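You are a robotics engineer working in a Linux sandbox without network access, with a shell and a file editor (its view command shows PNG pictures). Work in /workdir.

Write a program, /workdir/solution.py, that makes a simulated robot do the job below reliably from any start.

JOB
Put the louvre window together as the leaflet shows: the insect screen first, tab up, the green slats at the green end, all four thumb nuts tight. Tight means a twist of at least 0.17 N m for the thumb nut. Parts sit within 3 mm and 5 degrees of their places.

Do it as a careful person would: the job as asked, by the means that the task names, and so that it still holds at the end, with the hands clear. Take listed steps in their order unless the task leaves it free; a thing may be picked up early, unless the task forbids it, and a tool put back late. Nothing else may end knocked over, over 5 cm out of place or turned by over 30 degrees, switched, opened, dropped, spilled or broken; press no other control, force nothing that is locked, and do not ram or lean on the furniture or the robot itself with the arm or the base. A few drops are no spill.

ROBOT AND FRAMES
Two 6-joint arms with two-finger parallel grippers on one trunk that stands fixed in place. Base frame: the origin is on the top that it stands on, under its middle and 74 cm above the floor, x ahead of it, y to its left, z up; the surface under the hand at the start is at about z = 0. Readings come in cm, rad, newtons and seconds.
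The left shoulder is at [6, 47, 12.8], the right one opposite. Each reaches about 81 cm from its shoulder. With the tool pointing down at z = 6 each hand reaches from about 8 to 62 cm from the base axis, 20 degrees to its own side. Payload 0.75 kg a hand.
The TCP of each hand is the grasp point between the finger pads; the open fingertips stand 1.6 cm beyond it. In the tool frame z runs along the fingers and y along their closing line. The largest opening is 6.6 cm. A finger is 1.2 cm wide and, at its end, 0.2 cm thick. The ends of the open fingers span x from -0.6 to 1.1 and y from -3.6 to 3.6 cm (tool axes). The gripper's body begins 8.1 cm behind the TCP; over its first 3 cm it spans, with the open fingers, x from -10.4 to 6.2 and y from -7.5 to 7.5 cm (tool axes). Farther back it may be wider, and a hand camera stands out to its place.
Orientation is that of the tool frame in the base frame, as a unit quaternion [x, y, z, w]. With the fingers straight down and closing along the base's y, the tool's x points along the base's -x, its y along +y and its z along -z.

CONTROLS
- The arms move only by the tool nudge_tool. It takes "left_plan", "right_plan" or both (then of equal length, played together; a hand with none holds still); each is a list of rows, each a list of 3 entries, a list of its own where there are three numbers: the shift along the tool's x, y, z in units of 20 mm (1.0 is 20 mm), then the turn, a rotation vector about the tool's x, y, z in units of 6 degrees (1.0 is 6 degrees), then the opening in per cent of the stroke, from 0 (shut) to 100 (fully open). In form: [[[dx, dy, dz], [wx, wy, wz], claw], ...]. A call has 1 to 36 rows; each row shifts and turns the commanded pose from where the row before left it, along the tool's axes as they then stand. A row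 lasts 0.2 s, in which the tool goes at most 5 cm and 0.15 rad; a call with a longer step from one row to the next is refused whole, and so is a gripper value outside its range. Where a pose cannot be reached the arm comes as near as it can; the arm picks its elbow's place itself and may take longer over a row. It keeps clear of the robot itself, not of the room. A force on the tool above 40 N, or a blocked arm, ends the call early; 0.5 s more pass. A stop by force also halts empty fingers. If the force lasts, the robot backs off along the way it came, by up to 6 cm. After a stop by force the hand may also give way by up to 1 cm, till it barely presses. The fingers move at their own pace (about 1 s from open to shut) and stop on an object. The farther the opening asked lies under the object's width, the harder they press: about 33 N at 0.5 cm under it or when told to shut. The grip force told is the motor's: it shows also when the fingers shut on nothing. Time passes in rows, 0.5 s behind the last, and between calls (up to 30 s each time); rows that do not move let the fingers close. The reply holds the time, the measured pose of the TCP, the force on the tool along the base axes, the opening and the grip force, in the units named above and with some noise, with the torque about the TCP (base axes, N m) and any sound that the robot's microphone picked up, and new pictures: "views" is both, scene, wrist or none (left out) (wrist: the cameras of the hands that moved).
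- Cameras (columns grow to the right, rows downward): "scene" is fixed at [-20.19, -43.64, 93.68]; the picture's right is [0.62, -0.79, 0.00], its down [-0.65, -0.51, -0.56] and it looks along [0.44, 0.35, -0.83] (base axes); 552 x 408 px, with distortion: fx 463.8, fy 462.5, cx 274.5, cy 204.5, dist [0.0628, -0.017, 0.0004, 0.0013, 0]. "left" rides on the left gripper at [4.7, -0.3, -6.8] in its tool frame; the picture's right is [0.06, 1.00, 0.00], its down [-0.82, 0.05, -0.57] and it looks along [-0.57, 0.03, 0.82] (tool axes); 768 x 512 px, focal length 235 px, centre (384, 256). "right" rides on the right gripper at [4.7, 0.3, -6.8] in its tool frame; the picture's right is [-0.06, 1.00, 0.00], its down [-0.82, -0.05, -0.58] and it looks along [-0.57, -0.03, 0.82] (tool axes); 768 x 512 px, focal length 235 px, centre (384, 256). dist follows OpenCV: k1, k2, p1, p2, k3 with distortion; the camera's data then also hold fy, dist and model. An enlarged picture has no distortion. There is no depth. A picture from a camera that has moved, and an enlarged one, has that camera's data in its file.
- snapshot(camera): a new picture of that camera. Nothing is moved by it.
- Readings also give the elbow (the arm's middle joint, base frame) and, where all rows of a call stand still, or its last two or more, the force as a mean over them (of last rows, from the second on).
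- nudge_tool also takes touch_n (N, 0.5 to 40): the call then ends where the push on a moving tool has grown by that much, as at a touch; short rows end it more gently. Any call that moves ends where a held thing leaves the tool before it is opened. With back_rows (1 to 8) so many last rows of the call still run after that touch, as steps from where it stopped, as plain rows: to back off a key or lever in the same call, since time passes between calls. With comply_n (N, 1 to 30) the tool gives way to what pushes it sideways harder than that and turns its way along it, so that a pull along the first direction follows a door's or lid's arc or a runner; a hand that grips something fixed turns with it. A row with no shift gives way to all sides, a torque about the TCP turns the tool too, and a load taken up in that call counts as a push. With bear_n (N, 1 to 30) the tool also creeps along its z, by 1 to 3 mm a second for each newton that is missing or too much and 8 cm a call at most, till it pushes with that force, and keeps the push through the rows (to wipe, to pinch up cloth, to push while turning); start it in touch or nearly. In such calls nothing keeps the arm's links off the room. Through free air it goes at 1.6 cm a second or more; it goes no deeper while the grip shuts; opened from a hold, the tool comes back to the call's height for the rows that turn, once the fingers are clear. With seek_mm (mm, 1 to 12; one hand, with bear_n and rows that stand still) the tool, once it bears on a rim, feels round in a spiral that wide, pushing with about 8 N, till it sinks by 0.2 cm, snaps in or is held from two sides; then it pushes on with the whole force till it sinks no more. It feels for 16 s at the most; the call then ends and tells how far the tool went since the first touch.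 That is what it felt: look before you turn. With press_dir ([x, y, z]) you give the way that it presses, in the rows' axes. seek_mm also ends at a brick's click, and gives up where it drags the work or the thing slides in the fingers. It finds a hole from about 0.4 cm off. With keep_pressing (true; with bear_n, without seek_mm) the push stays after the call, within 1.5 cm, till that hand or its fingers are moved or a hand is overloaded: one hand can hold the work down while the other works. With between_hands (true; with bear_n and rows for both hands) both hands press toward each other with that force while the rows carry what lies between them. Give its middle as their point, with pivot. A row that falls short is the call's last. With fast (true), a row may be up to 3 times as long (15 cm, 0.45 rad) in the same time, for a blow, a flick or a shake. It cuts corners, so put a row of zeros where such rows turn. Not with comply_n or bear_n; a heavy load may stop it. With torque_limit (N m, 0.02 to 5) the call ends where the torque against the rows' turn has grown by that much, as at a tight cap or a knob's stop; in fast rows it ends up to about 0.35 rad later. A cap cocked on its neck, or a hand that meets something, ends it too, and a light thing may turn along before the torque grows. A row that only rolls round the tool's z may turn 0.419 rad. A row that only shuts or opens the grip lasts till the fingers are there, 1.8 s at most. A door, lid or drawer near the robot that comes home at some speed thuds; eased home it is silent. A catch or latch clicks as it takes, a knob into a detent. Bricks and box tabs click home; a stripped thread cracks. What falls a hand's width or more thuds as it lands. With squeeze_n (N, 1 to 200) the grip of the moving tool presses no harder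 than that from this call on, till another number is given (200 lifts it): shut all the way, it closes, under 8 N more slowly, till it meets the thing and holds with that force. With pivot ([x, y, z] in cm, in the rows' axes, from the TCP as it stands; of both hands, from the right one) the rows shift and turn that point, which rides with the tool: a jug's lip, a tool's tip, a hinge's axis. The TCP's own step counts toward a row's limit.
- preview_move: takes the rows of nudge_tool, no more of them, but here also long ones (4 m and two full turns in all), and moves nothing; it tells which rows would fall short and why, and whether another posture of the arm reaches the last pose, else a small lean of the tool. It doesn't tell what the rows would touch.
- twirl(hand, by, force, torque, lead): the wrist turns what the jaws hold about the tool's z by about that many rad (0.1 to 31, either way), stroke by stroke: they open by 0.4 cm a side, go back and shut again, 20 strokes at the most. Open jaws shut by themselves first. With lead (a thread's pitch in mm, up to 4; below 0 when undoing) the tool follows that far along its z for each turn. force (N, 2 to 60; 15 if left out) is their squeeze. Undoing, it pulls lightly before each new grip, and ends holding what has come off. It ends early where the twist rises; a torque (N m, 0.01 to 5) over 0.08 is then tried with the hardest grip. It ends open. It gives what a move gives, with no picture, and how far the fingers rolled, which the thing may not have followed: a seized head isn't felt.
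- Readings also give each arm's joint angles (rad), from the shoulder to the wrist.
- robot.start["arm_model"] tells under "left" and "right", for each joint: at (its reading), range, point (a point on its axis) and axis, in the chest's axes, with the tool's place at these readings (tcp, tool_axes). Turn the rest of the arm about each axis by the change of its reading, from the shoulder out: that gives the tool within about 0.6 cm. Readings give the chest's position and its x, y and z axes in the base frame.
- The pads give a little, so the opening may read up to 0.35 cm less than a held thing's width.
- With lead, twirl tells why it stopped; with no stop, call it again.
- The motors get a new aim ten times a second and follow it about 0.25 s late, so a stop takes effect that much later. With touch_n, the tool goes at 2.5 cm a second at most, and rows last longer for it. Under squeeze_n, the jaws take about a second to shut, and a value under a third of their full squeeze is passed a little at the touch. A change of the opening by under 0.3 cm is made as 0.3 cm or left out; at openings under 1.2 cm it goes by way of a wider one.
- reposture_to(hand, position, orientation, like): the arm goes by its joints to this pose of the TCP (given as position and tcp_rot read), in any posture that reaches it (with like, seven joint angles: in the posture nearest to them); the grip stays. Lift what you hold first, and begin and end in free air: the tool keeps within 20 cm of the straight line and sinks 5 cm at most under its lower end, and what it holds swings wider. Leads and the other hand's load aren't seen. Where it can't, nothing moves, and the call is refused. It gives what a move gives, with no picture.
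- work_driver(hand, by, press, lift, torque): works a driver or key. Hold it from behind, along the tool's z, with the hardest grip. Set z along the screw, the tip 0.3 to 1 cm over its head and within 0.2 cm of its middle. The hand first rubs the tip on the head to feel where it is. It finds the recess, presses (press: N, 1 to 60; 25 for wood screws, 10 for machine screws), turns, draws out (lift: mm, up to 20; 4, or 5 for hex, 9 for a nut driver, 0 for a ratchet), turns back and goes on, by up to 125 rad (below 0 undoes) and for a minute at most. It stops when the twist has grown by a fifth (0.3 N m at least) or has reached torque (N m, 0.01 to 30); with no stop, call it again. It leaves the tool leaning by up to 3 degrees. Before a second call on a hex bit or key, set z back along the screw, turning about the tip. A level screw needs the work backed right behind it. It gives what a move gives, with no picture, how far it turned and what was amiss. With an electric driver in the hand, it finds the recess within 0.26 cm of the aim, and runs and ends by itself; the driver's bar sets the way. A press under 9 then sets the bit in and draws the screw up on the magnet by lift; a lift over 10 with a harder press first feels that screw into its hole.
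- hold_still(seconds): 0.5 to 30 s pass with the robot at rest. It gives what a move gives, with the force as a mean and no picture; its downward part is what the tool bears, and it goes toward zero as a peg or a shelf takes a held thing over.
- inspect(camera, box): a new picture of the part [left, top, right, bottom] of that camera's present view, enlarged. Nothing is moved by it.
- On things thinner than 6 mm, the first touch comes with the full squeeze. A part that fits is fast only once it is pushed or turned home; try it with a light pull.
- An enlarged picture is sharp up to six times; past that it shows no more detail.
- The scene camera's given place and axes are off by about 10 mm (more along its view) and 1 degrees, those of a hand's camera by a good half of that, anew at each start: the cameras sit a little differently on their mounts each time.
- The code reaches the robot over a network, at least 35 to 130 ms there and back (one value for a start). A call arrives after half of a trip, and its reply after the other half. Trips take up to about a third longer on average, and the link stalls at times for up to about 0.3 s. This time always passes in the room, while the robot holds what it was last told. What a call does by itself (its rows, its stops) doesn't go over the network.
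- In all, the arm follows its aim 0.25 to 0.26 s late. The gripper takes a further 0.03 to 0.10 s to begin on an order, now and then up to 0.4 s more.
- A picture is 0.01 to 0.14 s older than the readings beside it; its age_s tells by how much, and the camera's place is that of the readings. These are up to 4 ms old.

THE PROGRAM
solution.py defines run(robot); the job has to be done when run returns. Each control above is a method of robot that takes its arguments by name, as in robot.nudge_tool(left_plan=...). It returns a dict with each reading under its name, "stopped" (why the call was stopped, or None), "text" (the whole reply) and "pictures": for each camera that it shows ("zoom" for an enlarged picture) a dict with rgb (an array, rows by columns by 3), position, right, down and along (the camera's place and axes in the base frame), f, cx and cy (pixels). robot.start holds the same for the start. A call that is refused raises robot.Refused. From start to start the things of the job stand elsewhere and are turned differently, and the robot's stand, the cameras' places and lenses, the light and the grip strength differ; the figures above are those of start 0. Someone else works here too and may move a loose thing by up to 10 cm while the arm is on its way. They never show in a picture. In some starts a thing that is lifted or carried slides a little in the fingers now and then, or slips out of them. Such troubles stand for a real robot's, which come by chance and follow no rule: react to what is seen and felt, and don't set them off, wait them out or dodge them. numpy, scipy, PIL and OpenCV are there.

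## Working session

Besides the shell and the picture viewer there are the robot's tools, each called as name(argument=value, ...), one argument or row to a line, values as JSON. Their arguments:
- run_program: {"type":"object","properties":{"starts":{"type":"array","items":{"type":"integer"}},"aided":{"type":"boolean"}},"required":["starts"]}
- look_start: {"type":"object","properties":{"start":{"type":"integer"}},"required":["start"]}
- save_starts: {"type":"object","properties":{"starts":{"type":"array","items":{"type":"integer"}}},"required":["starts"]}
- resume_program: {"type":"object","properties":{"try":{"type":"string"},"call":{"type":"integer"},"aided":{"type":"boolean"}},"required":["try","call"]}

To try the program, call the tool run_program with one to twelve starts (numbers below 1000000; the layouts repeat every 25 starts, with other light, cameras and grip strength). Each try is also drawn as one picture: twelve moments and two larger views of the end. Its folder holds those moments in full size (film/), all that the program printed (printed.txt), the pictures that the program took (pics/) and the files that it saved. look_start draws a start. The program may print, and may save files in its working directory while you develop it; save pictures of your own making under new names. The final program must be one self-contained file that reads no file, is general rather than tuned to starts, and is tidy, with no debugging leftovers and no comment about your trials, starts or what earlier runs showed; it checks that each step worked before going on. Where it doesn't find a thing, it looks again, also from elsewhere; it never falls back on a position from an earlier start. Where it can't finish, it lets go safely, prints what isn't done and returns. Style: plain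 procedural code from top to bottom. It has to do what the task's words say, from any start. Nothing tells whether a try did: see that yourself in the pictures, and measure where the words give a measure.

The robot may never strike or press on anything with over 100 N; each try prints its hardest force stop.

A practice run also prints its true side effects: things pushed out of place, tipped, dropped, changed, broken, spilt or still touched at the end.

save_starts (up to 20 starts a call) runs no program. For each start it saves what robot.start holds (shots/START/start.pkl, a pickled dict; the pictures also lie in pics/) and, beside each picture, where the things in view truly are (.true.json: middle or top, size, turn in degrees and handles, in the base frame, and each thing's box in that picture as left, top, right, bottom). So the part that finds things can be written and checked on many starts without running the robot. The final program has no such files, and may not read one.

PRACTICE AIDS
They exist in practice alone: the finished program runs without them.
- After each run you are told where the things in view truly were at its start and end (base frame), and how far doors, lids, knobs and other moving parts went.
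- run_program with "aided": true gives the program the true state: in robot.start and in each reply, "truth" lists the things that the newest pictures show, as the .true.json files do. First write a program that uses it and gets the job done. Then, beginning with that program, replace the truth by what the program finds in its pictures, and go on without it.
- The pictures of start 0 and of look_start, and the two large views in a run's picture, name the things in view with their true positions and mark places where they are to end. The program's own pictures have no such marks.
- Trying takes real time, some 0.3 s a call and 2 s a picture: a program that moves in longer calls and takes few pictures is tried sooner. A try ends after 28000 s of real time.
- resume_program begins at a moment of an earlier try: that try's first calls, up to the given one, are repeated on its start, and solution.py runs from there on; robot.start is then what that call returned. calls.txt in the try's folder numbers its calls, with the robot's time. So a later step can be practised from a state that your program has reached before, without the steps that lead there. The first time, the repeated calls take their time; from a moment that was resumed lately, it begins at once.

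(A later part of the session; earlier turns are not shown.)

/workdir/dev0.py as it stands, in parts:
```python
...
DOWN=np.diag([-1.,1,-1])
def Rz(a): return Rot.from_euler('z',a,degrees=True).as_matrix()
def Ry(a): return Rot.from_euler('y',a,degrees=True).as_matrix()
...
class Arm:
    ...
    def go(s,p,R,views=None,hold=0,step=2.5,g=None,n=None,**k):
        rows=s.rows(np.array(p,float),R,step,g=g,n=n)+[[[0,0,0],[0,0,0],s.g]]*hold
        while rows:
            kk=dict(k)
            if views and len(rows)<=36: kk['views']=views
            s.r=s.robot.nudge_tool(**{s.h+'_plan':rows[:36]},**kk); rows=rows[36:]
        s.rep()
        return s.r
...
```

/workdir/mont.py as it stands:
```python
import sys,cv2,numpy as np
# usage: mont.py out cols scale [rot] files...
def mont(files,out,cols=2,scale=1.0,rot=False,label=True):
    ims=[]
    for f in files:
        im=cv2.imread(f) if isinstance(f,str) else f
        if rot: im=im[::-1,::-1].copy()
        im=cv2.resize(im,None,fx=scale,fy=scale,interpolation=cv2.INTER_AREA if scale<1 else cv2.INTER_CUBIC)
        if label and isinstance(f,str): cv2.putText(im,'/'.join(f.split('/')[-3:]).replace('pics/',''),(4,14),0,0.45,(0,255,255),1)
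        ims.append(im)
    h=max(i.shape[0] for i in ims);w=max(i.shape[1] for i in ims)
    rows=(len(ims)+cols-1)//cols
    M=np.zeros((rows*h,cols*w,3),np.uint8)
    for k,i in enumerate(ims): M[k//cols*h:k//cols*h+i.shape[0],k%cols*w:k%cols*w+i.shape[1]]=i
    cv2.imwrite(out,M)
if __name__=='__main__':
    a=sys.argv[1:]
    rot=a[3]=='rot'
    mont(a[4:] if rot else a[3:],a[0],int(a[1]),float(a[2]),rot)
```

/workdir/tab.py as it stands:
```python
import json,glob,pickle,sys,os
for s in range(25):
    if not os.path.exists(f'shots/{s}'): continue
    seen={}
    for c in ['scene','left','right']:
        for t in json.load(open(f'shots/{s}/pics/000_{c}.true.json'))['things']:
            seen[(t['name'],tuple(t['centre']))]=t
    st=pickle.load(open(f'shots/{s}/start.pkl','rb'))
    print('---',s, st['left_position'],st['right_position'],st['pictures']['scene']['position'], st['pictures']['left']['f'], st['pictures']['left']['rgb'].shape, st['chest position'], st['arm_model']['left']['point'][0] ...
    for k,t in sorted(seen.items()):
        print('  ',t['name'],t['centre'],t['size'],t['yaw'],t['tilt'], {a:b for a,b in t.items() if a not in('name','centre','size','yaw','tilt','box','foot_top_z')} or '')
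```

```bash
cd /workdir; cat runs/005_start0/printed.txt | sed 's/right t //; s/ w 6.59 None//' | cut -c1-130 | head -100
```

```text
/workdir/runs/005_start0
0.8 cmd [34.28 -9.01 23.95] err [ 0.03  0.04 -0.02] rot [ 0.11 -0.11  0.  ] F [1.9, 3.2, 1.2] T [-0.11, 0.03, -0.01]
1.6 cmd [34.28 -9.01 23.95] err [ 0.02  0.03 -0.03] rot [ 0.11 -0.11  0.  ] F [2.5, 2.9, 1.6] T [-0.12, 0.05, 0.0]
2.4 cmd [34.28 -9.01 23.95] err [ 0.02  0.03 -0.05] rot [ 0.11 -0.11  0.  ] F [2.5, 2.7, 2.2] T [-0.08, 0.06, 0.0]
time: 2.4
left_position: [35.37, 22.38, 24.13]
left_tcp_rot: [0.0, 1.0, 0.003, -0.004]
left_ft_force: [-0.9, 0.5, -0.6]
left_mean force: [-1.55, 0.89, -1.24]
left_torque: [-0.03, -0.09, 0.02]
left_width: 6.59
left_gripper_force: 0.1
left_joint angles: [0.696, 0.087, 0.0, 1.417, 0.002, 1.646, 0.696]
left_elbow: [12.61, 41.49, 42.2]
right_position: [34.3, -8.98, 23.9]
right_tcp_rot: [-0.001, 1.0, -0.005, -0.003]
right_ft_force: [2.5, 2.7, 2.2]
right_mean force: [2.06, 3.05, 2.2]
right_torque: [-0.08, 0.06, 0.0]
right_width: 6.59
right_gripper_force: 0.1
right_joint angles: [0.93, 0.45, 0.0, 0.899, 0.0, 1.806, 0.929]
right_elbow: [16.99, -32.21, 37.21]
right joints allow a turn about the tool's z of: [2.094, -3.84]
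chest position: [-0.01, 0.0, 12.79]
chest axes: [[1.0, 0.0, 0.0], [0.0, 1.0, 0.0], [0.0, 0.0, 1.0]] dict_keys(['stopped', 'text', 'time', 'left_position', 'left_tcp_r
3.4 cmd [37.28 -9.01 23.95] err [-0.26 -0.08  0.37] rot [ 0.46 -0.34  0.  ] F [-4.7, -5.3, -3.8] T [0.03, -0.07, -0.01]
4.4 cmd [34.28 -9.01 23.95] err [ 0.42  0.14 -1.19] rot [-1.03  0.8   0.11] F [5.1, 5.4, 3.0] T [-0.11, 0.01, 0.02]
5.4 cmd [34.28 -6.01 23.95] err [ 0.   -0.38  0.33] rot [ 0.34 -0.34  0.23] F [-3.8, -5.9, -3.5] T [0.06, -0.06, 0.0]
6.4 cmd [34.28 -9.01 23.95] err [-0.04  0.36 -1.08] rot [-1.03  0.8   0.11] F [4.0, 6.6, 3.5] T [-0.09, 0.04, 0.01]
7.4 cmd [34.28 -9.01 26.95] err [-0.33 -0.06  0.34] rot [ 0.46 -0.34  0.11] F [-5.2, -5.1, -4.1] T [0.08, -0.03, -0.02]
8.4 cmd [34.28 -9.01 23.95] err [ 0.09  0.35 -1.22] rot [-1.15  0.8   0.11] F [4.4, 5.7, 3.2] T [-0.09, 0.05, -0.01]
9.4 cmd [34.28 -9.01 20.95] err [ 0.03  0.21 -1.19] rot [-1.15  0.92  0.11] F [4.9, 6.1, 1.4] T [-0.08, 0.04, -0.03]
10.4 cmd [34.28 -9.01 23.95] err [-0.05  0.08 -0.51] rot [-0.23  0.23  0.11] F [-2.9, -2.6, -3.4] T [0.06, -0.05, -0.01]
small
11.2 cmd [34.38 -9.01 23.95] err [-0.14  0.06 -0.27] rot [-0.11  0.11  0.11] F [-2.0, -3.3, -3.1] T [0.09, -0.09, 0.01]
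12.0 cmd [34.48 -9.01 23.95] err [-0.11  0.03 -0.09] rot [0.11 0.   0.11] F [-2.6, -3.5, -3.9] T [0.11, -0.09, 0.01]
12.8 cmd [34.58 -9.01 23.95] err [-0.19  0.04 -0.02] rot [ 0.23 -0.11  0.11] F [-4.2, -3.8, -3.7] T [0.1, -0.06, -0.02]
13.6 cmd [34.68 -9.01 23.95] err [-0.2  -0.02  0.29] rot [ 0.34 -0.34  0.11] F [-3.1, -4.1, -3.8] T [0.09, -0.09, 0.0]
14.4 cmd [34.78 -9.01 23.95] err [-0.21 -0.05  0.3 ] rot [ 0.34 -0.34  0.11] F [-3.5, -3.9, -2.8] T [0.02, -0.06, -0.02]
15.2 cmd [34.88 -9.01 23.95] err [-0.23 -0.09  0.31] rot [ 0.34 -0.34  0.11] F [-3.7, -5.2, -3.7] T [0.09, -0.08, -0.01]
16.0 cmd [34.98 -9.01 23.95] err [-0.23 -0.11  0.41] rot [ 0.46 -0.34  0.11] F [-5.1, -5.5, -3.6] T [0.06, -0.06, 0.0]
16.8 cmd [35.08 -9.01 23.95] err [-0.25 -0.07  0.44] rot [ 0.46 -0.34  0.11] F [-3.6, -5.0, -2.7] T [0.12, -0.09, -0.03]
17.6 cmd [34.98 -9.01 23.95] err [-0.14 -0.07  0.45] rot [ 0.46 -0.34  0.11] F [-1.9, -1.7, -0.1] T [0.01, -0.05, -0.02]
18.4 cmd [34.88 -9.01 23.95] err [-0.03 -0.07  0.44] rot [ 0.46 -0.34  0.11] F [-1.8, -2.8, -1.6] T [0.06, -0.04, -0.01]
19.2 cmd [34.78 -9.01 23.95] err [ 0.07 -0.07  0.43] rot [ 0.46 -0.34  0.11] F [1.1, 2.2, 1.3] T [-0.04, -0.01, 0.0]
20.0 cmd [34.68 -9.01 23.95] err [ 0.16 -0.08  0.29] rot [ 0.34 -0.23  0.11] F [1.3, 2.6, 1.3] T [-0.09, 0.05, -0.02]
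20.8 cmd [34.58 -9.01 23.95] err [ 0.16 -0.04  0.21] rot [ 0.23 -0.11  0.11] F [1.6, 2.3, 2.3] T [-0.08, 0.01, 0.03]
21.6 cmd [34.48 -9.01 23.95] err [ 0.21 -0.04  0.14] rot [0.11 0.   0.11] F [2.4, 3.2, 3.5] T [-0.11, 0.06, 0.04]
22.4 cmd [34.38 -9.01 23.95] err [ 0.2  -0.05 -0.18] rot [-0.23  0.23  0.11] F [3.4, 3.3, 2.6] T [-0.14, 0.07, 0.0]
23.2 cmd [34.28 -9.01 23.95] err [ 0.22  0.04 -0.37] rot [-0.34  0.34  0.11] F [3.9, 3.9, 2.8] T [-0.08, 0.05, 0.01]
24.0 cmd [34.18 -9.01 23.95] err [ 0.21  0.08 -0.37] rot [-0.34  0.34  0.11] F [3.0, 1.4, 1.4] T [-0.07, -0.01, 0.02]
24.9 cmd [34.08 -9.01 23.95] err [ 0.2   0.1  -0.45] rot [-0.34  0.34  0.23] F [3.4, 4.4, 2.7] T [-0.08, 0.03, -0.03]
25.6 cmd [33.98 -9.01 23.95] err [ 0.29  0.1  -0.46] rot [-0.34  0.34  0.23] F [2.9, 3.4, 2.8] T [-0.05, 0.06, 0.0]
26.4 cmd [33.88 -9.01 23.95] err [ 0.22  0.16 -0.74] rot [-0.69  0.57  0.23] F [5.1, 5.4, 2.5] T [-0.09, 0.08, 0.07]
27.2 cmd [34.28 -9.01 23.95] err [-0.07  0.17 -0.57] rot [-0.46  0.34  0.11] F [-2.4, -2.5, -2.8] T [0.11, -0.11, 0.01]
28.1 cmd [34.28 -8.91 23.95] err [-0.07  0.06 -0.51] rot [-0.34  0.34  0.11] F [-1.9, -2.3, -2.7] T [0.09, -0.08, 0.01]
28.9 cmd [34.28 -8.81 23.95] err [-0.04  0.01 -0.21] rot [-0.11  0.11  0.11] F [-3.3, -3.6, -3.2] T [0.05, -0.07, 0.0]
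29.7 cmd [34.28 -8.71 23.95] err [-0.01 -0.04 -0.07] rot [0.11 0.   0.11] F [-3.3, -4.2, -3.3] T [0.06, -0.05, -0.01]
30.5 cmd [34.28 -8.61 23.95] err [ 0.01 -0.13  0.1 ] rot [ 0.23 -0.11  0.11] F [-2.9, -4.9, -3.4] T [0.08, -0.06, 0.0]
31.3 cmd [34.28 -8.51 23.95] err [-0.01 -0.19  0.19] rot [ 0.34 -0.23  0.11] F [-3.4, -4.4, -4.0] T [0.1, -0.04, 0.03]
32.1 cmd [34.28 -8.41 23.95] err [ 0.03 -0.22  0.5 ] rot [ 0.46 -0.23  0.23] F [-3.6, -5.9, -4.0] T [0.13, -0.1, 0.04]
32.9 cmd [34.28 -8.31 23.95] err [ 0.06 -0.3   0.41] rot [ 0.34 -0.23  0.23] F [-3.8, -5.9, -3.4] T [0.05, -0.06, -0.01]
33.8 cmd [34.28 -8.21 23.95] err [-0.02 -0.27  0.43] rot [ 0.46 -0.23  0.23] F [-4.1, -5.5, -2.1] T [0.06, -0.05, 0.02]
34.6 cmd [34.28 -8.31 23.95] err [ 0.   -0.14  0.43] rot [ 0.46 -0.23  0.23] F [-0.9, -1.5, 0.2] T [-0.04, 0.02, 0.02]
35.4 cmd [34.28 -8.41 23.95] err [-0.01 -0.04  0.42] rot [ 0.46 -0.23  0.23] F [1.0, 2.6, 1.4] T [-0.04, 0.02, -0.01]
36.2 cmd [34.28 -8.51 23.95] err [-0.02  0.04  0.35] rot [ 0.34 -0.23  0.23] F [1.4, 2.7, 2.9] T [-0.05, 0.01, 0.02]
37.0 cmd [34.28 -8.61 23.95] err [-0.03  0.11  0.15] rot [ 0.23 -0.11  0.23] F [1.2, 2.5, 3.0] T [-0.08, 0.03, -0.01]
37.8 cmd [34.28 -8.71 23.95] err [-0.07  0.14 -0.09] rot [-0.11  0.11  0.23] F [3.4, 2.9, 2.8] T [-0.1, 0.05, -0.02]
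38.6 cmd [34.28 -8.81 23.95] err [-0.02  0.14 -0.38] rot [-0.34  0.34  0.11] F [2.3, 4.9, 2.8] T [-0.12, 0.07, 0.0]
39.4 cmd [34.28 -8.91 23.95] err [ 0.07  0.16 -0.45] rot [-0.46  0.34  0.11] F [4.1, 4.9, 2.8] T [-0.1, 0.06, -0.03]
40.2 cmd [34.28 -9.01 23.95] err [ 0.05  0.23 -0.7 ] rot [-0.57  0.46  0.11] F [3.6, 5.2, 3.1] T [-0.07, 0.03, -0.01]
41.0 cmd [34.28 -9.11 23.95] err [ 0.08  0.24 -0.82] rot [-0.69  0.57  0.11] F [4.4, 4.7, 2.9] T [-0.12, 0.06, -0.04]
41.8 cmd [34.28 -9.21 23.95] err [ 0.08  0.32 -0.83] rot [-0.8   0.57  0.11] F [4.1, 5.8, 2.8] T [-0.09, 0.08, 0.02]
42.6 cmd [34.28 -9.31 23.95] err [ 0.06  0.32 -1.18] rot [-1.15  0.92  0.11] F [4.5, 7.4, 2.4] T [-0.12, 0.08, -0.03]
43.4 cmd [34.28 -9.41 23.95] err [ 0.07  0.27 -1.16] rot [-1.15  0.92  0.11] F [3.7, 5.8, 2.5] T [-0.09, 0.05, 0.01]
44.2 cmd [34.28 -9.01 23.95] err [ 0.1  -0.06 -0.95] rot [-0.8   0.69  0.11] F [-1.1, -2.0, -3.4] T [0.11, -0.09, -0.01]
45.0 cmd [34.28 -9.01 24.05] err [ 0.09 -0.07 -0.88] rot [-0.69  0.57  0.11] F [-1.5, -2.5, -3.1] T [0.08, -0.1, 0.04]
45.8 cmd [34.28 -9.01 24.15] err [ 0.1  -0.03 -0.65] rot [-0.34  0.46  0.11] F [-1.8, -2.9, -2.9] T [0.1, -0.06, 0.03]
46.6 cmd [34.28 -9.01 24.25] err [ 0.11 -0.07 -0.64] rot [-0.46  0.46  0.11] F [-1.8, -1.5, -3.5] T [0.07, -0.08, 0.01]
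47.4 cmd [34.28 -9.01 24.35] err [ 0.07 -0.09 -0.64] rot [-0.46  0.46  0.11] F [-1.7, -2.4, -2.7] T [0.1, -0.1, 0.0]
48.2 cmd [34.28 -9.01 24.45] err [ 0.07 -0.06 -0.5 ] rot [-0.23  0.34  0.11] F [-1.6, -3.4, -2.8] T [0.08, -0.08, 0.01]
49.0 cmd [34.28 -9.01 24.55] err [ 0.07 -0.08 -0.35] rot [-0.23  0.23  0.11] F [-2.0, -3.2, -2.5] T [0.12, -0.07, 0.01]
49.8 cmd [34.28 -9.01 24.65] err [ 0.05 -0.09 -0.41] rot [-0.23  0.34  0.11] F [-2.5, -3.0, -1.9] T [0.08, -0.08, 0.01]
50.6 cmd [34.28 -9.01 24.75] err [ 0.05 -0.09 -0.19] rot [-0.11  0.11  0.11] F [-2.8, -4.6, -3.6] T [0.08, -0.07, 0.01]
51.4 cmd [34.28 -9.01 24.65] err [ 0.05 -0.08 -0.08] rot [0.   0.11 0.23] F [-1.8, -1.5, -1.4] T [0.0, -0.01, -0.01]
52.2 cmd [34.28 -9.01 24.55] err [ 0.05 -0.07  0.03] rot [0.   0.11 0.23] F [-0.2, 0.2, 1.0] T [-0.05, 0.04, 0.04]
53.0 cmd [34.28 -9.01 24.45] err [ 0.07 -0.04  0.11] rot [0.11 0.   0.23] F [2.1, 2.6, 2.4] T [-0.07, 0.03, 0.0]
53.8 cmd [34.28 -9.01 24.35] err [0.09 0.   0.19] rot [ 0.23 -0.11  0.23] F [2.0, 2.9, 2.9] T [-0.09, 0.13, 0.06]
54.6 cmd [34.28 -9.01 24.25] err [0.09 0.04 0.13] rot [0.11 0.   0.23] F [2.6, 2.3, 2.4] T [-0.1, 0.05, 0.01]
55.4 cmd [34.28 -9.01 24.15] err [ 0.1   0.01 -0.13] rot [-0.11  0.23  0.23] F [3.4, 3.1, 3.6] T [-0.09, 0.06, 0.0]
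56.2 cmd [34.28 -9.01 24.05] err [ 0.13  0.06 -0.07] rot [0.   0.11 0.23] F [1.7, 3.7, 2.6] T [-0.08, 0.06, 0.0]
57.0 cmd [34.28 -9.01 23.95] err [ 0.12  0.05 -0.15] rot [-0.11  0.11  0.23] F [3.9, 4.2, 3.4] T [-0.08, 0.07, 0.01]
57.8 cmd [34.28 -9.01 23.85] err [ 0.12  0.07 -0.16] rot [-0.11  0.23  0.23] F [2.3, 3.1, 1.7] T [-0.07, 0.09, -0.01]
58.6 cmd [34.28 -9.01 23.75] err [ 0.11  0.05 -0.22] rot [-0.23  0.23  0.23] F [2.9, 3.9, 2.0] T [-0.11, 0.1, -0.02]
59.4 cmd [34.28 -9.01 23.65] err [ 0.11  0.06 -0.29] rot [-0.34  0.34  0.23] F [3.0, 3.8, 3.0] T [-0.09, 0.07, 0.0]
60.2 cmd [34.28 -9.01 23.55] err [ 0.14  0.05 -0.34] rot [-0.34  0.34  0.23] F [2.6, 4.4, 2.5] T [-0.09, 0.1, 0.0]
61.0 cmd [34.28 -9.01 23.95] err [ 0.08 -0.01 -0.61] rot [-0.57  0.34  0.23] F [-0.9, -2.4, -2.6] T [0.1, -0.03, 0.0]
61.8 cmd [34.28 -9.01 23.95] err [ 0.06  0.   -0.54] rot [-0.46  0.34 -0.27] F [-3.0, -2.0, -1.9] T [0.13, -0.11, -0.02]
62.6 cmd [34.28 -9.01 23.95] err [ 0.07  0.01 -0.49] rot [-0.46  0.34 -0.54] F [-1.3, -2.0, -2.2] T [0.03, -0.04, -0.01]
```

```bash
cd /workdir; cat > solution.py <<'E'
exec(open('/workdir/dev0.py').read())
def run(robot):
    L=Arm(robot,'left');Rr=Arm(robot,'right')
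    log=[]
    def shot(A,p,R,zooms=()):
        r=A.go(p,R,views='wrist',hold=2); log.append(r)
        for b in zooms: log.append(robot.inspect(camera=A.h,box=b))
    Rr.go([30,-30,25],DOWN)
    shot(L,[33,10,20],Rz(-90)@DOWN)
    shot(L,[33,0,16],Rz(-90)@DOWN)
    shot(L,[33,-3,12],Rz(-90)@Ry(-15)@DOWN,[[264,60,504,220]])
    shot(L,[33,-5,8],Rz(-90)@Ry(-20)@DOWN,[[264,160,504,320],[264,60,504,220]])
    shot(L,[27,-7,11],Rz(-90)@Ry(-10)@DOWN,[[264,100,504,260]])
    shot(L,[39,-7,11],Rz(-90)@Ry(-10)@DOWN,[[264,100,504,260]])
    shot(L,[33,-13,14],Rz(-90)@DOWN,[[264,0,504,160]])
    shot(L,[33,-5,22],Rz(-90)@Ry(20)@DOWN)
    shot(L,[26,-5,20],Rz(0)@DOWN)
    shot(L,[34,-5,16],Rz(0)@DOWN)
    shot(L,[30,20,20],Rz(-90)@DOWN)
    shot(L,[30,22,12],Rz(-90)@DOWN)
    L.go([30,30,25],Rz(-45)@DOWN)
    shot(Rr,[33,-27,16],Rz(90)@DOWN)
    shot(Rr,[33,-28,8],Rz(90)@DOWN)
    Rr.go([33,-28,20],Rz(90)@DOWN)
    shot(Rr,[33,-12,18],Rz(90)@DOWN)
    shot(Rr,[33,-3,11],Rz(90)@Ry(-10)@DOWN,[[264,100,504,260]])
    Rr.go([33,-10,20],Rz(90)@DOWN)
    Rr.go([30,-28,20],Rz(0)@DOWN)
    shot(Rr,[30,-27,14],Rz(0)@DOWN)
    shot(Rr,[33,-43,16],Rz(0)@DOWN)
    shot(Rr,[33,-43,14],Rz(90)@DOWN)
    log.append(robot.inspect(camera='scene',box=[215,130,305,197]))
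    log.append(robot.inspect(camera='scene',box=[260,100,350,167]))
    pickle.dump(log,open('log.pkl','wb'))
E
```

```text
(no output)
```

run_program(
  starts=[0],
  aided=true,
)

```text
start 0: the program ran to its end; ended at 55 s after 33 calls; force stops 1, the hardest at 42 N; side effects: none; picture: runs/006_start0/film.png
truly, at the start (base frame, cm): louvre frame middle [33.8, -4.6, 4.4], turned -90.0 degrees; insect screen middle [32.8, -26.6, 1.0], turned -87.0 degrees; white slat middle [19.1, 20.6, 3.3], turned -93.0 degrees; white slat middle [27.5, 20.2, 3.3], turned -93.0 degrees; white slat middle [31.7, 20.0, 3.3], turned -93.0 degrees; white slat middle [40.1, 19.6, 3.3], turned -93.0 degrees; green slat middle [23.3, 20.4, 3.3], turned -93.0 degrees; green slat middle [35.9, 19.8, 3.3], turned -93.0 degrees; cover strip middle [33.5, -40.0, 1.6], turned -96.0 degrees; cover strip middle [32.9, -46.2, 1.6], turned -96.0 degrees; thumb nut middle [11.8, 23.3, 0.8], turned -134.0 degrees; thumb nut middle [38.9, 38.7, 0.8], turned -74.0 degrees; thumb nut middle [33.8, 36.3, 0.8], turned -80.0 degrees; thumb nut middle [50.6, 24.6, 0.8], turned -155.0 degrees; slat board middle [29.6, 20.1, 0.9], turned -93.0 degrees; leaflet middle [62.9, -14.0, 13.3], turned -93.0 degrees
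truly, at the end (base frame, cm): louvre frame middle [35.6, 17.4, 4.4], turned -86.0 degrees; insect screen middle [32.8, -26.6, 1.0], turned -87.0 degrees; white slat middle [19.0, 36.9, 3.3], turned -86.0 degrees; white slat middle [27.4, 37.5, 3.3], turned -86.0 degrees; white slat middle [31.6, 37.9, 3.3], turned -86.0 degrees; white slat middle [40.0, 38.4, 3.3], turned -87.0 degrees; green slat middle [23.2, 37.2, 3.3], turned -86.0 degrees; green slat middle [35.8, 38.2, 3.3], turned -86.0 degrees; cover strip middle [33.5, -40.0, 1.6], turned -96.0 degrees; cover strip middle [32.9, -46.2, 1.6], turned -96.0 degrees; thumb nut middle [11.8, 23.3, 0.8], turned -134.0 degrees; strip rest middle [33.2, -43.1, 0.6], turned -96.0 degrees; slat board middle [29.5, 37.7, 0.9], turned -86.0 degrees; corroded impeller middle [25.7, 50.1, 1.2], turned -75.0 degrees; cover nut middle [27.7, 62.3, 16.7], turned -90.0 degrees; pump cover middle [24.0, 67.0, 16.6], turned -90.0 degrees
08] F [-2.6, 3.5, -0.4] T [-0.09, -0.07, -0.03] w 6.59 None
left t 15.6 cmd [ 33. -13.  14.] err [ 1.08  6.33 -4.07] rot [-8.36  0.08 -0.  ] F [-1.1, 1.5, 0.0] T [0.14, 0.05, 0.01] w 6.59 None
left t 17.1 cmd [33. -5. 22.] err [ 1.01  3.72 -9.38] rot [-15.79   0.67  -0.05] F [-0.5, -0.3, -1.8] T [-0.12, -0.02, 0.02] w 6.59 None
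left t 20.9 cmd [26. -5. 20.] err [ 1.38  3.25 -8.84] rot [-15.87   0.46   0.  ] F [4.0, -6.1, 0.3] T [0.13, 0.06, -0.03] w 6.59 None
left t 22.8 cmd [34. -5. 16.] err [ 1.03  2.08 -6.77] rot [-17.61  -0.35  -0.12] F [-4.1, 5.3, -1.4] T [-0.06, -0.07, 0.05] w 6.59 None
left t 26.6 cmd [30. 20. 20.] err [  1.55   0.12 -12.75] rot [-21.11  -1.71   0.65] F [8.0, -19.1, 17.9] T [0.34, 0.78, -0.07] w 6.59 None
left t 27.7 cmd [30. 22. 12.] err [ 1.55 -2.09 -4.97] rot [-22.27  -2.53   0.73] F [0.1, 0.2, -0.2] T [0.02, -0.04, 0.01] w 6.59 stopped in row 3 (left hand): the force on the tool passed its limit at 42 N (the readings are from after the stop); the commanded pose is now the measured one
left t 29.7 cmd [30. 30. 25.] err [ 0.77  2.13 -9.9 ] rot [-22.04  -1.1    0.59] F [-0.4, -0.6, -2.7] T [-0.07, -0.05, 0.03] w 6.59 None
right t 33.5 cmd [ 33. -27.  16.] err [0.09 0.19 0.35] rot [ 0.49 -0.   -0.65] F [0.6, 0.0, 1.3] T [-0.06, 0.08, 0.01] w 6.59 None
right t 35.3 cmd [ 33. -28.   8.] err [0.07 0.3  0.37] rot [ 0.57 -0.08 -0.16] F [0.3, 0.3, 1.1] T [-0.09, 0.1, -0.02] w 6.59 None
right t 36.9 cmd [ 33. -28.  20.] err [-0.1   0.07 -1.31] rot [-0.73  1.7  -0.16] F [0.0, 0.4, -2.2] T [0.07, -0.09, -0.05] w 6.59 None
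right t 39.3 cmd [ 33. -12.  18.] err [ 0.13  0.04 -0.09] rot [ 0.    0.32 -0.16] F [-3.0, -4.1, -2.2] T [0.06, -0.07, 0.05] w 6.59 None
right t 41.3 cmd [33. -3. 11.] err [ 0.01 -0.19 -0.12] rot [-0.26  0.18 -0.23] F [-3.0, -4.1, -1.2] T [0.04, -0.04, 0.0] w 6.59 None
right t 43.0 cmd [ 33. -10.  20.] err [-0.03  0.35 -1.92] rot [-1.62  1.46 -0.32] F [-0.3, -0.1, -2.2] T [0.07, -0.07, 0.03] w 6.59 None
right t 46.4 cmd [ 30. -28.  20.] err [ 0.1   0.43 -0.56] rot [-0.57  1.15  0.46] F [3.5, 2.4, 1.2] T [-0.05, 0.09, 0.01] w 6.59 None
right t 48.0 cmd [ 30. -27.  14.] err [0.05 0.09 0.38] rot [ 0.46 -0.23  0.11] F [1.1, -0.2, 2.1] T [-0.08, 0.06, 0.0] w 6.59 None
right t 50.5 cmd [ 33. -43.  16.] err [-0.04  0.26 -0.81] rot [0.34 1.26 0.  ] F [2.1, 0.8, -1.3] T [0.03, -0.12, -0.02] w 6.59 None
right t 54.3 cmd [ 33. -43.  14.] err [0.08 0.24 0.14] rot [ 0.49 -0.   -0.16] F [0.6, 0.4, 1.9] T [-0.05, 0.11, -0.01] w 6.59 None
```

```bash
cd /workdir; head -9 runs/006_start0/printed.txt | cut -c1-330; python3 -c "
import pickle
L=pickle.load(open('runs/006_start0/log.pkl','rb'))
for r in L[:5]: print(r['text'][:900]); print()
"
```

```text
right t 2.4 cmd [ 30. -30.  25.] err [ 0.14  0.4  -0.29] rot [-0.11  0.57 -0.11] F [2.0, 2.1, 1.7] T [-0.06, 0.04, -0.02] w 6.59 None
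left t 6.2 cmd [33. 10. 20.] err [0.   0.34 0.24] rot [ 0.08 -0.24  0.16] F [-3.0, 4.3, -1.7] T [0.02, -0.01, 0.01] w 6.59 None
left t 8.2 cmd [33.  0. 16.] err [0.13 0.09 0.21] rot [ 0.   -0.16 -0.08] F [-3.7, 7.2, -2.8] T [-0.14, -0.03, 0.0] w 6.59 None
left t 9.8 cmd [33. -3. 12.] err [-0.19  0.03 -1.93] rot [2.17 0.51 0.18] F [4.7, -7.1, 0.6] T [0.15, 0.06, -0.04] w 6.59 None
left t 11.3 cmd [33. -5.  8.] err [ 0.   -0.04  0.38] rot [ 0.05 -0.44 -0.17] F [0.6, 0.2, 1.2] T [0.09, 0.02, -0.02] w 6.59 None
left t 13.2 cmd [27. -7. 11.] err [0.23 0.12 0.05] rot [ 0.18 -0.73 -0.02] F [-2.7, 7.5, -2.0] T [-0.13, -0.04, 0.05] w 6.59 None
left t 14.7 cmd [39. -7. 11.] err [-4.74  0.02  0.42] rot [-0.07 -0.97  0.08] F [-2.6, 3.5, -0.4] T [-0.09, -0.07, -0.03] w 6.59 None
left t 15.6 cmd [ 33. -13.  14.] err [ 1.08  6.33 -4.07] rot [-8.36  0.08 -0.  ] F [-1.1, 1.5, 0.0] T [0.14, 0.05, 0.01] w 6.59 None
left t 17.1 cmd [33. -5. 22.] err [ 1.01  3.72 -9.38] rot [-15.79   0.67  -0.05] F [-0.5, -0.3, -1.8] T [-0.12, -0.02, 0.02] w 6.59 None
time: 6.2
left_position: [33.0, 10.34, 20.24]
left_tcp_rot: [0.706, 0.708, 0.002, 0.001]
left_ft_force: [-3.0, 4.3, -1.7]
left_mean force: [-3.06, 4.26, -1.6]
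left_torque: [0.02, -0.01, 0.01]
left_width: 6.59
left_gripper_force: 0.0
left_joint angles: [0.937, 0.337, 0.0, 1.199, -0.005, 1.606, -0.63]
left_elbow: [15.21, 34.51, 39.19]
right_position: [30.11, -29.76, 24.71]
right_tcp_rot: [0.001, 1.0, -0.001, -0.005]
right_ft_force: [2.3, 2.4, 1.3]
right_mean force: [2.65, 2.01, 1.46]
right_torque: [-0.04, 0.04, -0.01]
right_width: 6.59
right_gripper_force: 0.1
right_joint angles: [0.618, -0.201, 0.0, 1.728, 0.005, 1.623, 0.618]
right_elbow: [5.9, -47.1, 43.41]
left joints allow a turn about the tool's z of: [2.269, -3.665]
chest position: [-0.01, 0.0, 12.79]
chest axes: [[1.0, 0.0, 0.0], [0.0, 1.0, 0.0], [0.0, 0.0, 1.0]]

time: 8.2
left_position: [33.13, 0.09, 16.21]
left_tcp_rot: [0.708, 0.707, 0.001, 0.001]
left_ft_force: [-3.7, 7.2, -2.8]
left_mean force: [-3.54, 6.47, -2.16]
left_torque: [-0.14, -0.03, 0.0]
left_width: 6.59
left_gripper_force: 0.1
left_joint angles: [1.047, 0.74, 0.0, 0.654, -0.005, 1.745, -0.527]
left_elbow: [18.3, 25.7, 30.9]
right_position: [30.09, -29.78, 24.71]
right_tcp_rot: [0.001, 1.0, -0.001, -0.005]
right_ft_force: [2.2, 2.3, 1.2]
right_mean force: [1.91, 1.72, 1.01]
right_torque: [-0.03, 0.02, 0.0]
right_width: 6.59
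right_gripper_force: 0.1
right_joint angles: [0.618, -0.201, 0.0, 1.73, 0.005, 1.623, 0.618]
right_elbow: [5.9, -47.1, 43.41]
left joints allow a turn about the tool's z of: [2.443, -3.491]
chest position: [-0.01, 0.0, 12.79]
chest axes: [[1.0, 0.0, 0.0], [0.0, 1.0, 0.0], [0.0, 0.0, 1.0]]

time: 9.8
left_position: [32.81, -2.97, 10.07]
left_tcp_rot: [0.701, 0.704, -0.082, 0.076]
left_ft_force: [4.7, -7.1, 0.6]
left_mean force: [3.57, -6.81, 0.21]
left_torque: [0.15, 0.06, -0.04]
left_width: 6.59
left_gripper_force: 0.0
left_joint angles: [1.037, 0.66, 0.0, 1.021, 0.126, 1.272, -0.557]
left_elbow: [17.79, 27.1, 32.79]
right_position: [30.09, -29.79, 24.71]
right_tcp_rot: [0.001, 1.0, -0.001, -0.005]
right_ft_force: [2.5, 2.1, 1.0]
right_mean force: [2.18, 1.84, 0.91]
right_torque: [-0.04, 0.05, -0.05]
right_width: 6.59
right_gripper_force: 0.1
right_joint angles: [0.618, -0.202, 0.0, 1.73, 0.005, 1.623, 0.618]
right_elbow: [5.78, -47.1, 43.39]
left joints allow a turn about the tool's z of: [2.443, -3.491]
chest position: [-0.01, 0.0, 12.79]
chest axes: [[1.0, 0.0, 0.0], [0.0, 1.0, 0.0], [0.0, 0.0, 1.0]]

3.20 times; it has an f, cx and cy of its own

time: 11.3
left_position: [33.0, -5.04, 8.38]
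left_tcp_rot: [0.698, 0.695, -0.12, 0.125]
left_ft_force: [0.6, 0.2, 1.2]
left_mean force: [0.35, -0.99, 1.4]
left_torque: [0.09, 0.02, -0.02]
left_width: 6.59
left_gripper_force: 0.0
left_joint angles: [1.035, 0.661, 0.0, 1.098, 0.19, 1.084, -0.606]
left_elbow: [17.79, 27.1, 32.79]
right_position: [30.08, -29.8, 24.71]
right_tcp_rot: [0.001, 1.0, 0.0, -0.005]
right_ft_force: [2.8, 2.4, 0.7]
right_mean force: [1.95, 1.99, 0.64]
right_torque: [-0.03, 0.06, -0.02]
right_width: 6.59
right_gripper_force: 0.0
right_joint angles: [0.618, -0.202, 0.0, 1.73, 0.005, 1.623, 0.618]
right_elbow: [5.78, -47.1, 43.39]
left joints allow a turn about the tool's z of: [2.443, -3.665]
chest position: [-0.01, 0.0, 12.79]
chest axes: [[1.0, 0.0, 0.0], [0.0, 1.0, 0.0], [0.0, 0.0, 1.0]]
```

save_starts(
  starts=[16,20,24],
)

```text
shots/16: start.pkl, pics/000_scene.true.json, pics/000_right.true.json, pics/000_left.true.json
shots/20: start.pkl, pics/000_scene.true.json, pics/000_right.true.json, pics/000_left.true.json
shots/24: start.pkl, pics/000_scene.true.json, pics/000_right.true.json, pics/000_left.true.json
```

```bash
cd /workdir; python3 tab.py | awk '/^--- (16|20|24)/{p=1} p' | grep -v "white slat\|green slat"; ls runs/006_start0/pics | grep png | tr '\n' ' '; python3 mont.py v/a.png 2 1 rot $(ls runs/006_start0/pics/*.png | sed -n '4p;5p;7p;9p;10p;12p')
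```

```text
--- 16 [29.02, 20.37, 29.75] [33.1, -12.63, 24.01] [-21.69 -82.15 114.01] 234.6 (512, 768, 3) [-0.02, 0.01, 12.78] [6.0, 47.0, -4.8]
   cover strip [36.7, -41.9, 1.6] [3.1, 26.6, 0.8] -82.0 0 
   cover strip [37.5, -48.0, 1.6] [3.1, 26.6, 0.8] -82.0 0 
   insect screen [38.1, -28.4, 1.0] [15.7, 24.7, 1.9] -89.0 0 
   leaflet [63.5, -19.7, 13.3] [42.0, 19.3, 26.5] -93.0 0 
   louvre frame [33.2, -3.2, 4.4] [22.0, 26.6, 8.8] -91.0 0 
   slat board [37.2, 20.9, 0.9] [19.4, 24.4, 1.8] -89.0 0 
   thumb nut [18.6, 38.1, 0.8] [2.5, 2.5, 1.6] 83.0 0 
   thumb nut [29.1, 33.9, 0.8] [2.5, 2.5, 1.6] -79.0 0 
   thumb nut [36.0, 40.5, 0.8] [2.5, 2.5, 1.6] -105.0 0 
   thumb nut [37.1, 35.4, 0.8] [2.5, 2.5, 1.6] -59.0 0 
--- 20 [28.71, 20.81, 31.49] [34.04, -9.81, 23.91] [ -6.81 -54.71  95.37] 234.6 (512, 768, 3) [0.02, 0.0, 12.81] [6.0, 47.0, -4.8]
   cover strip [44.6, -46.0, 1.6] [3.1, 26.6, 0.8] -94.0 0 
   cover strip [45.0, -39.8, 1.6] [3.1, 26.6, 0.8] -94.0 0 
   insect screen [35.9, -25.0, 1.0] [15.7, 24.7, 1.9] 97.0 0 
   leaflet [66.7, -13.1, 13.3] [42.0, 19.3, 26.5] -93.0 0 
   louvre frame [33.9, -1.9, 4.4] [22.0, 26.6, 8.8] -89.0 0 
   slat board [34.2, 20.7, 0.9] [19.4, 24.4, 1.8] -91.0 0 
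   thumb nut [15.0, 34.0, 0.8] [2.5, 2.5, 1.6] 4.0 0 
   thumb nut [27.5, 38.2, 0.8] [2.5, 2.5, 1.6] -109.0 0 
   thumb nut [36.6, 37.9, 0.8] [2.5, 2.5, 1.6] -103.0 0 
   thumb nut [42.7, 36.3, 0.8] [2.5, 2.5, 1.6] -126.0 0 
--- 24 [31.47, 16.33, 23.97] [31.0, -17.19, 24.05] [ -6.93 -54.87  96.86] 234.6 (512, 768, 3) [-0.01, -0.01, 12.81] [6.0, 47.0, -4.8]
   corroded impeller [26.0, 43.0, 1.2] [5.8, 5.8, 2.3] -70.0 0 
   cover strip [36.4, -52.1, 1.6] [3.1, 26.6, 0.8] -93.0 0 
   cover strip [36.8, -45.9, 1.6] [3.1, 26.6, 0.8] -93.0 0 
   insect screen [31.7, -32.2, 1.0] [15.7, 24.7, 1.9] -86.0 0 
   louvre frame [30.1, -7.9, 4.4] [22.0, 26.6, 8.8] -90.0 0 
   slat board [32.1, 15.7, 0.9] [19.4, 24.4, 1.8] -87.0 0 
   thumb nut [16.1, 30.3, 0.8] [2.5, 2.5, 1.6] -78.0 0 
   thumb nut [20.9, 34.1, 0.8] [2.5, 2.5, 1.6] -85.0 0 
   thumb nut [40.2, 32.8, 0.8] [2.5, 2.5, 1.6] -102.0 0 
   thumb nut [49.7, 39.0, 0.8] [2.5, 2.5, 1.6] -168.0 0 
000_left.png 000_right.png 000_scene.png 002_left.png 004_left.png 005_left.png 006_zoom.png 007_left.png 009_zoom.png 010_zoom.png 011_left.png 012_zoom.png 013_left.png 014_zoom.png 015_left.png 016_zoom.png 017_left.png 019_left.png 020_left.png 022_left.png 023_left.png 026_right.png 027_right.png 030_right.png 031_right.png 033_zoom.png 037_right.png 038_right.png 039_right.png 041_zoom.png 042_zoom.png 
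```

View /workdir/v/a.png

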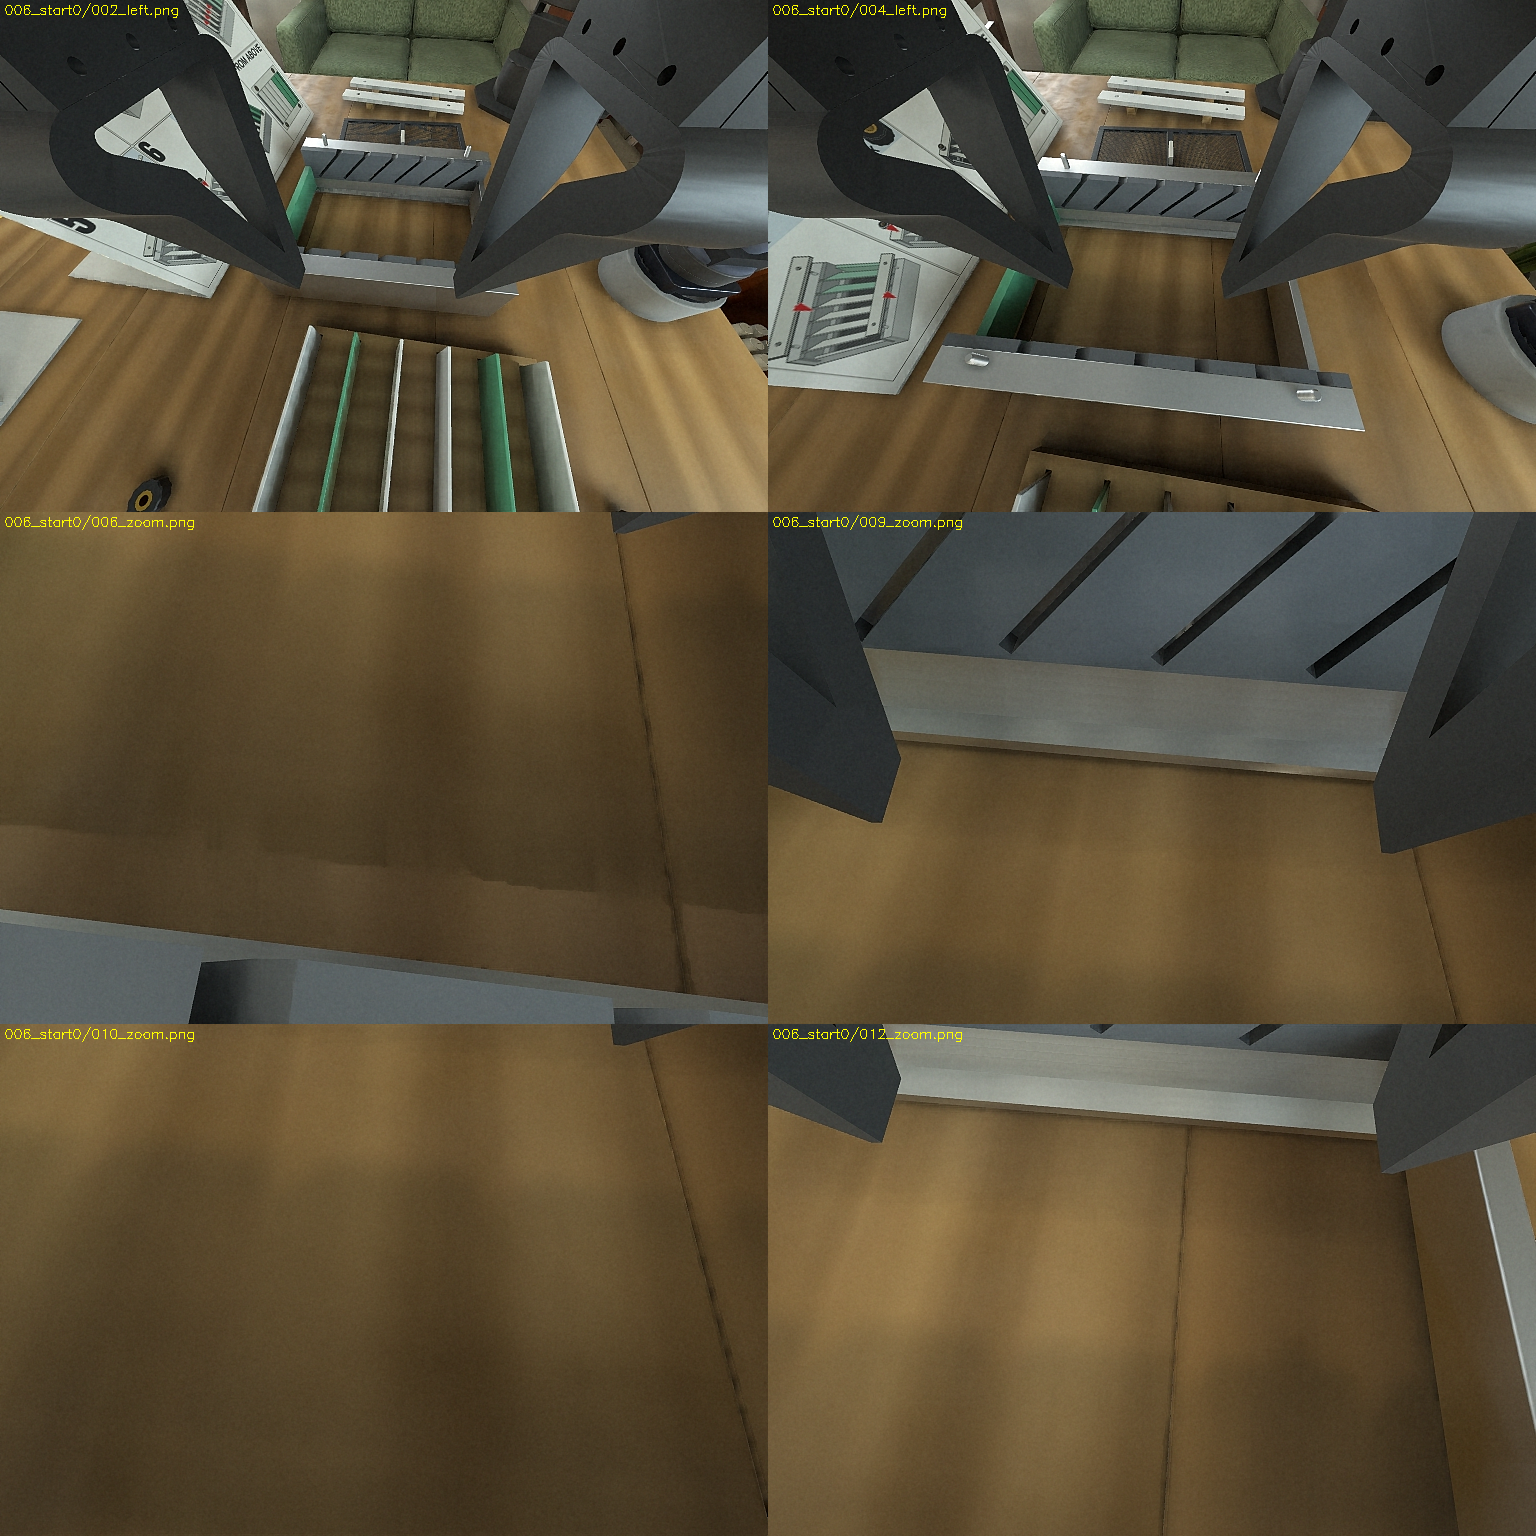

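```bash
cd /workdir; python3 - <<'E'
import cv2
from mont import mont
P='runs/006_start0/pics/'
ims=[cv2.imread(P+f)[::-1,::-1] for f in ['007_left.png','011_left.png','013_left.png','005_left.png']]
mont([cv2.resize(i[0:256,192:576],None,fx=2,fy=2,interpolation=cv2.INTER_CUBIC) for i in ims]+[cv2.imread(P+f)[::-1,::-1] for f in ['026_right.png','027_right.png']],'v/a.png',2)
E
```

```text
(no output)
```

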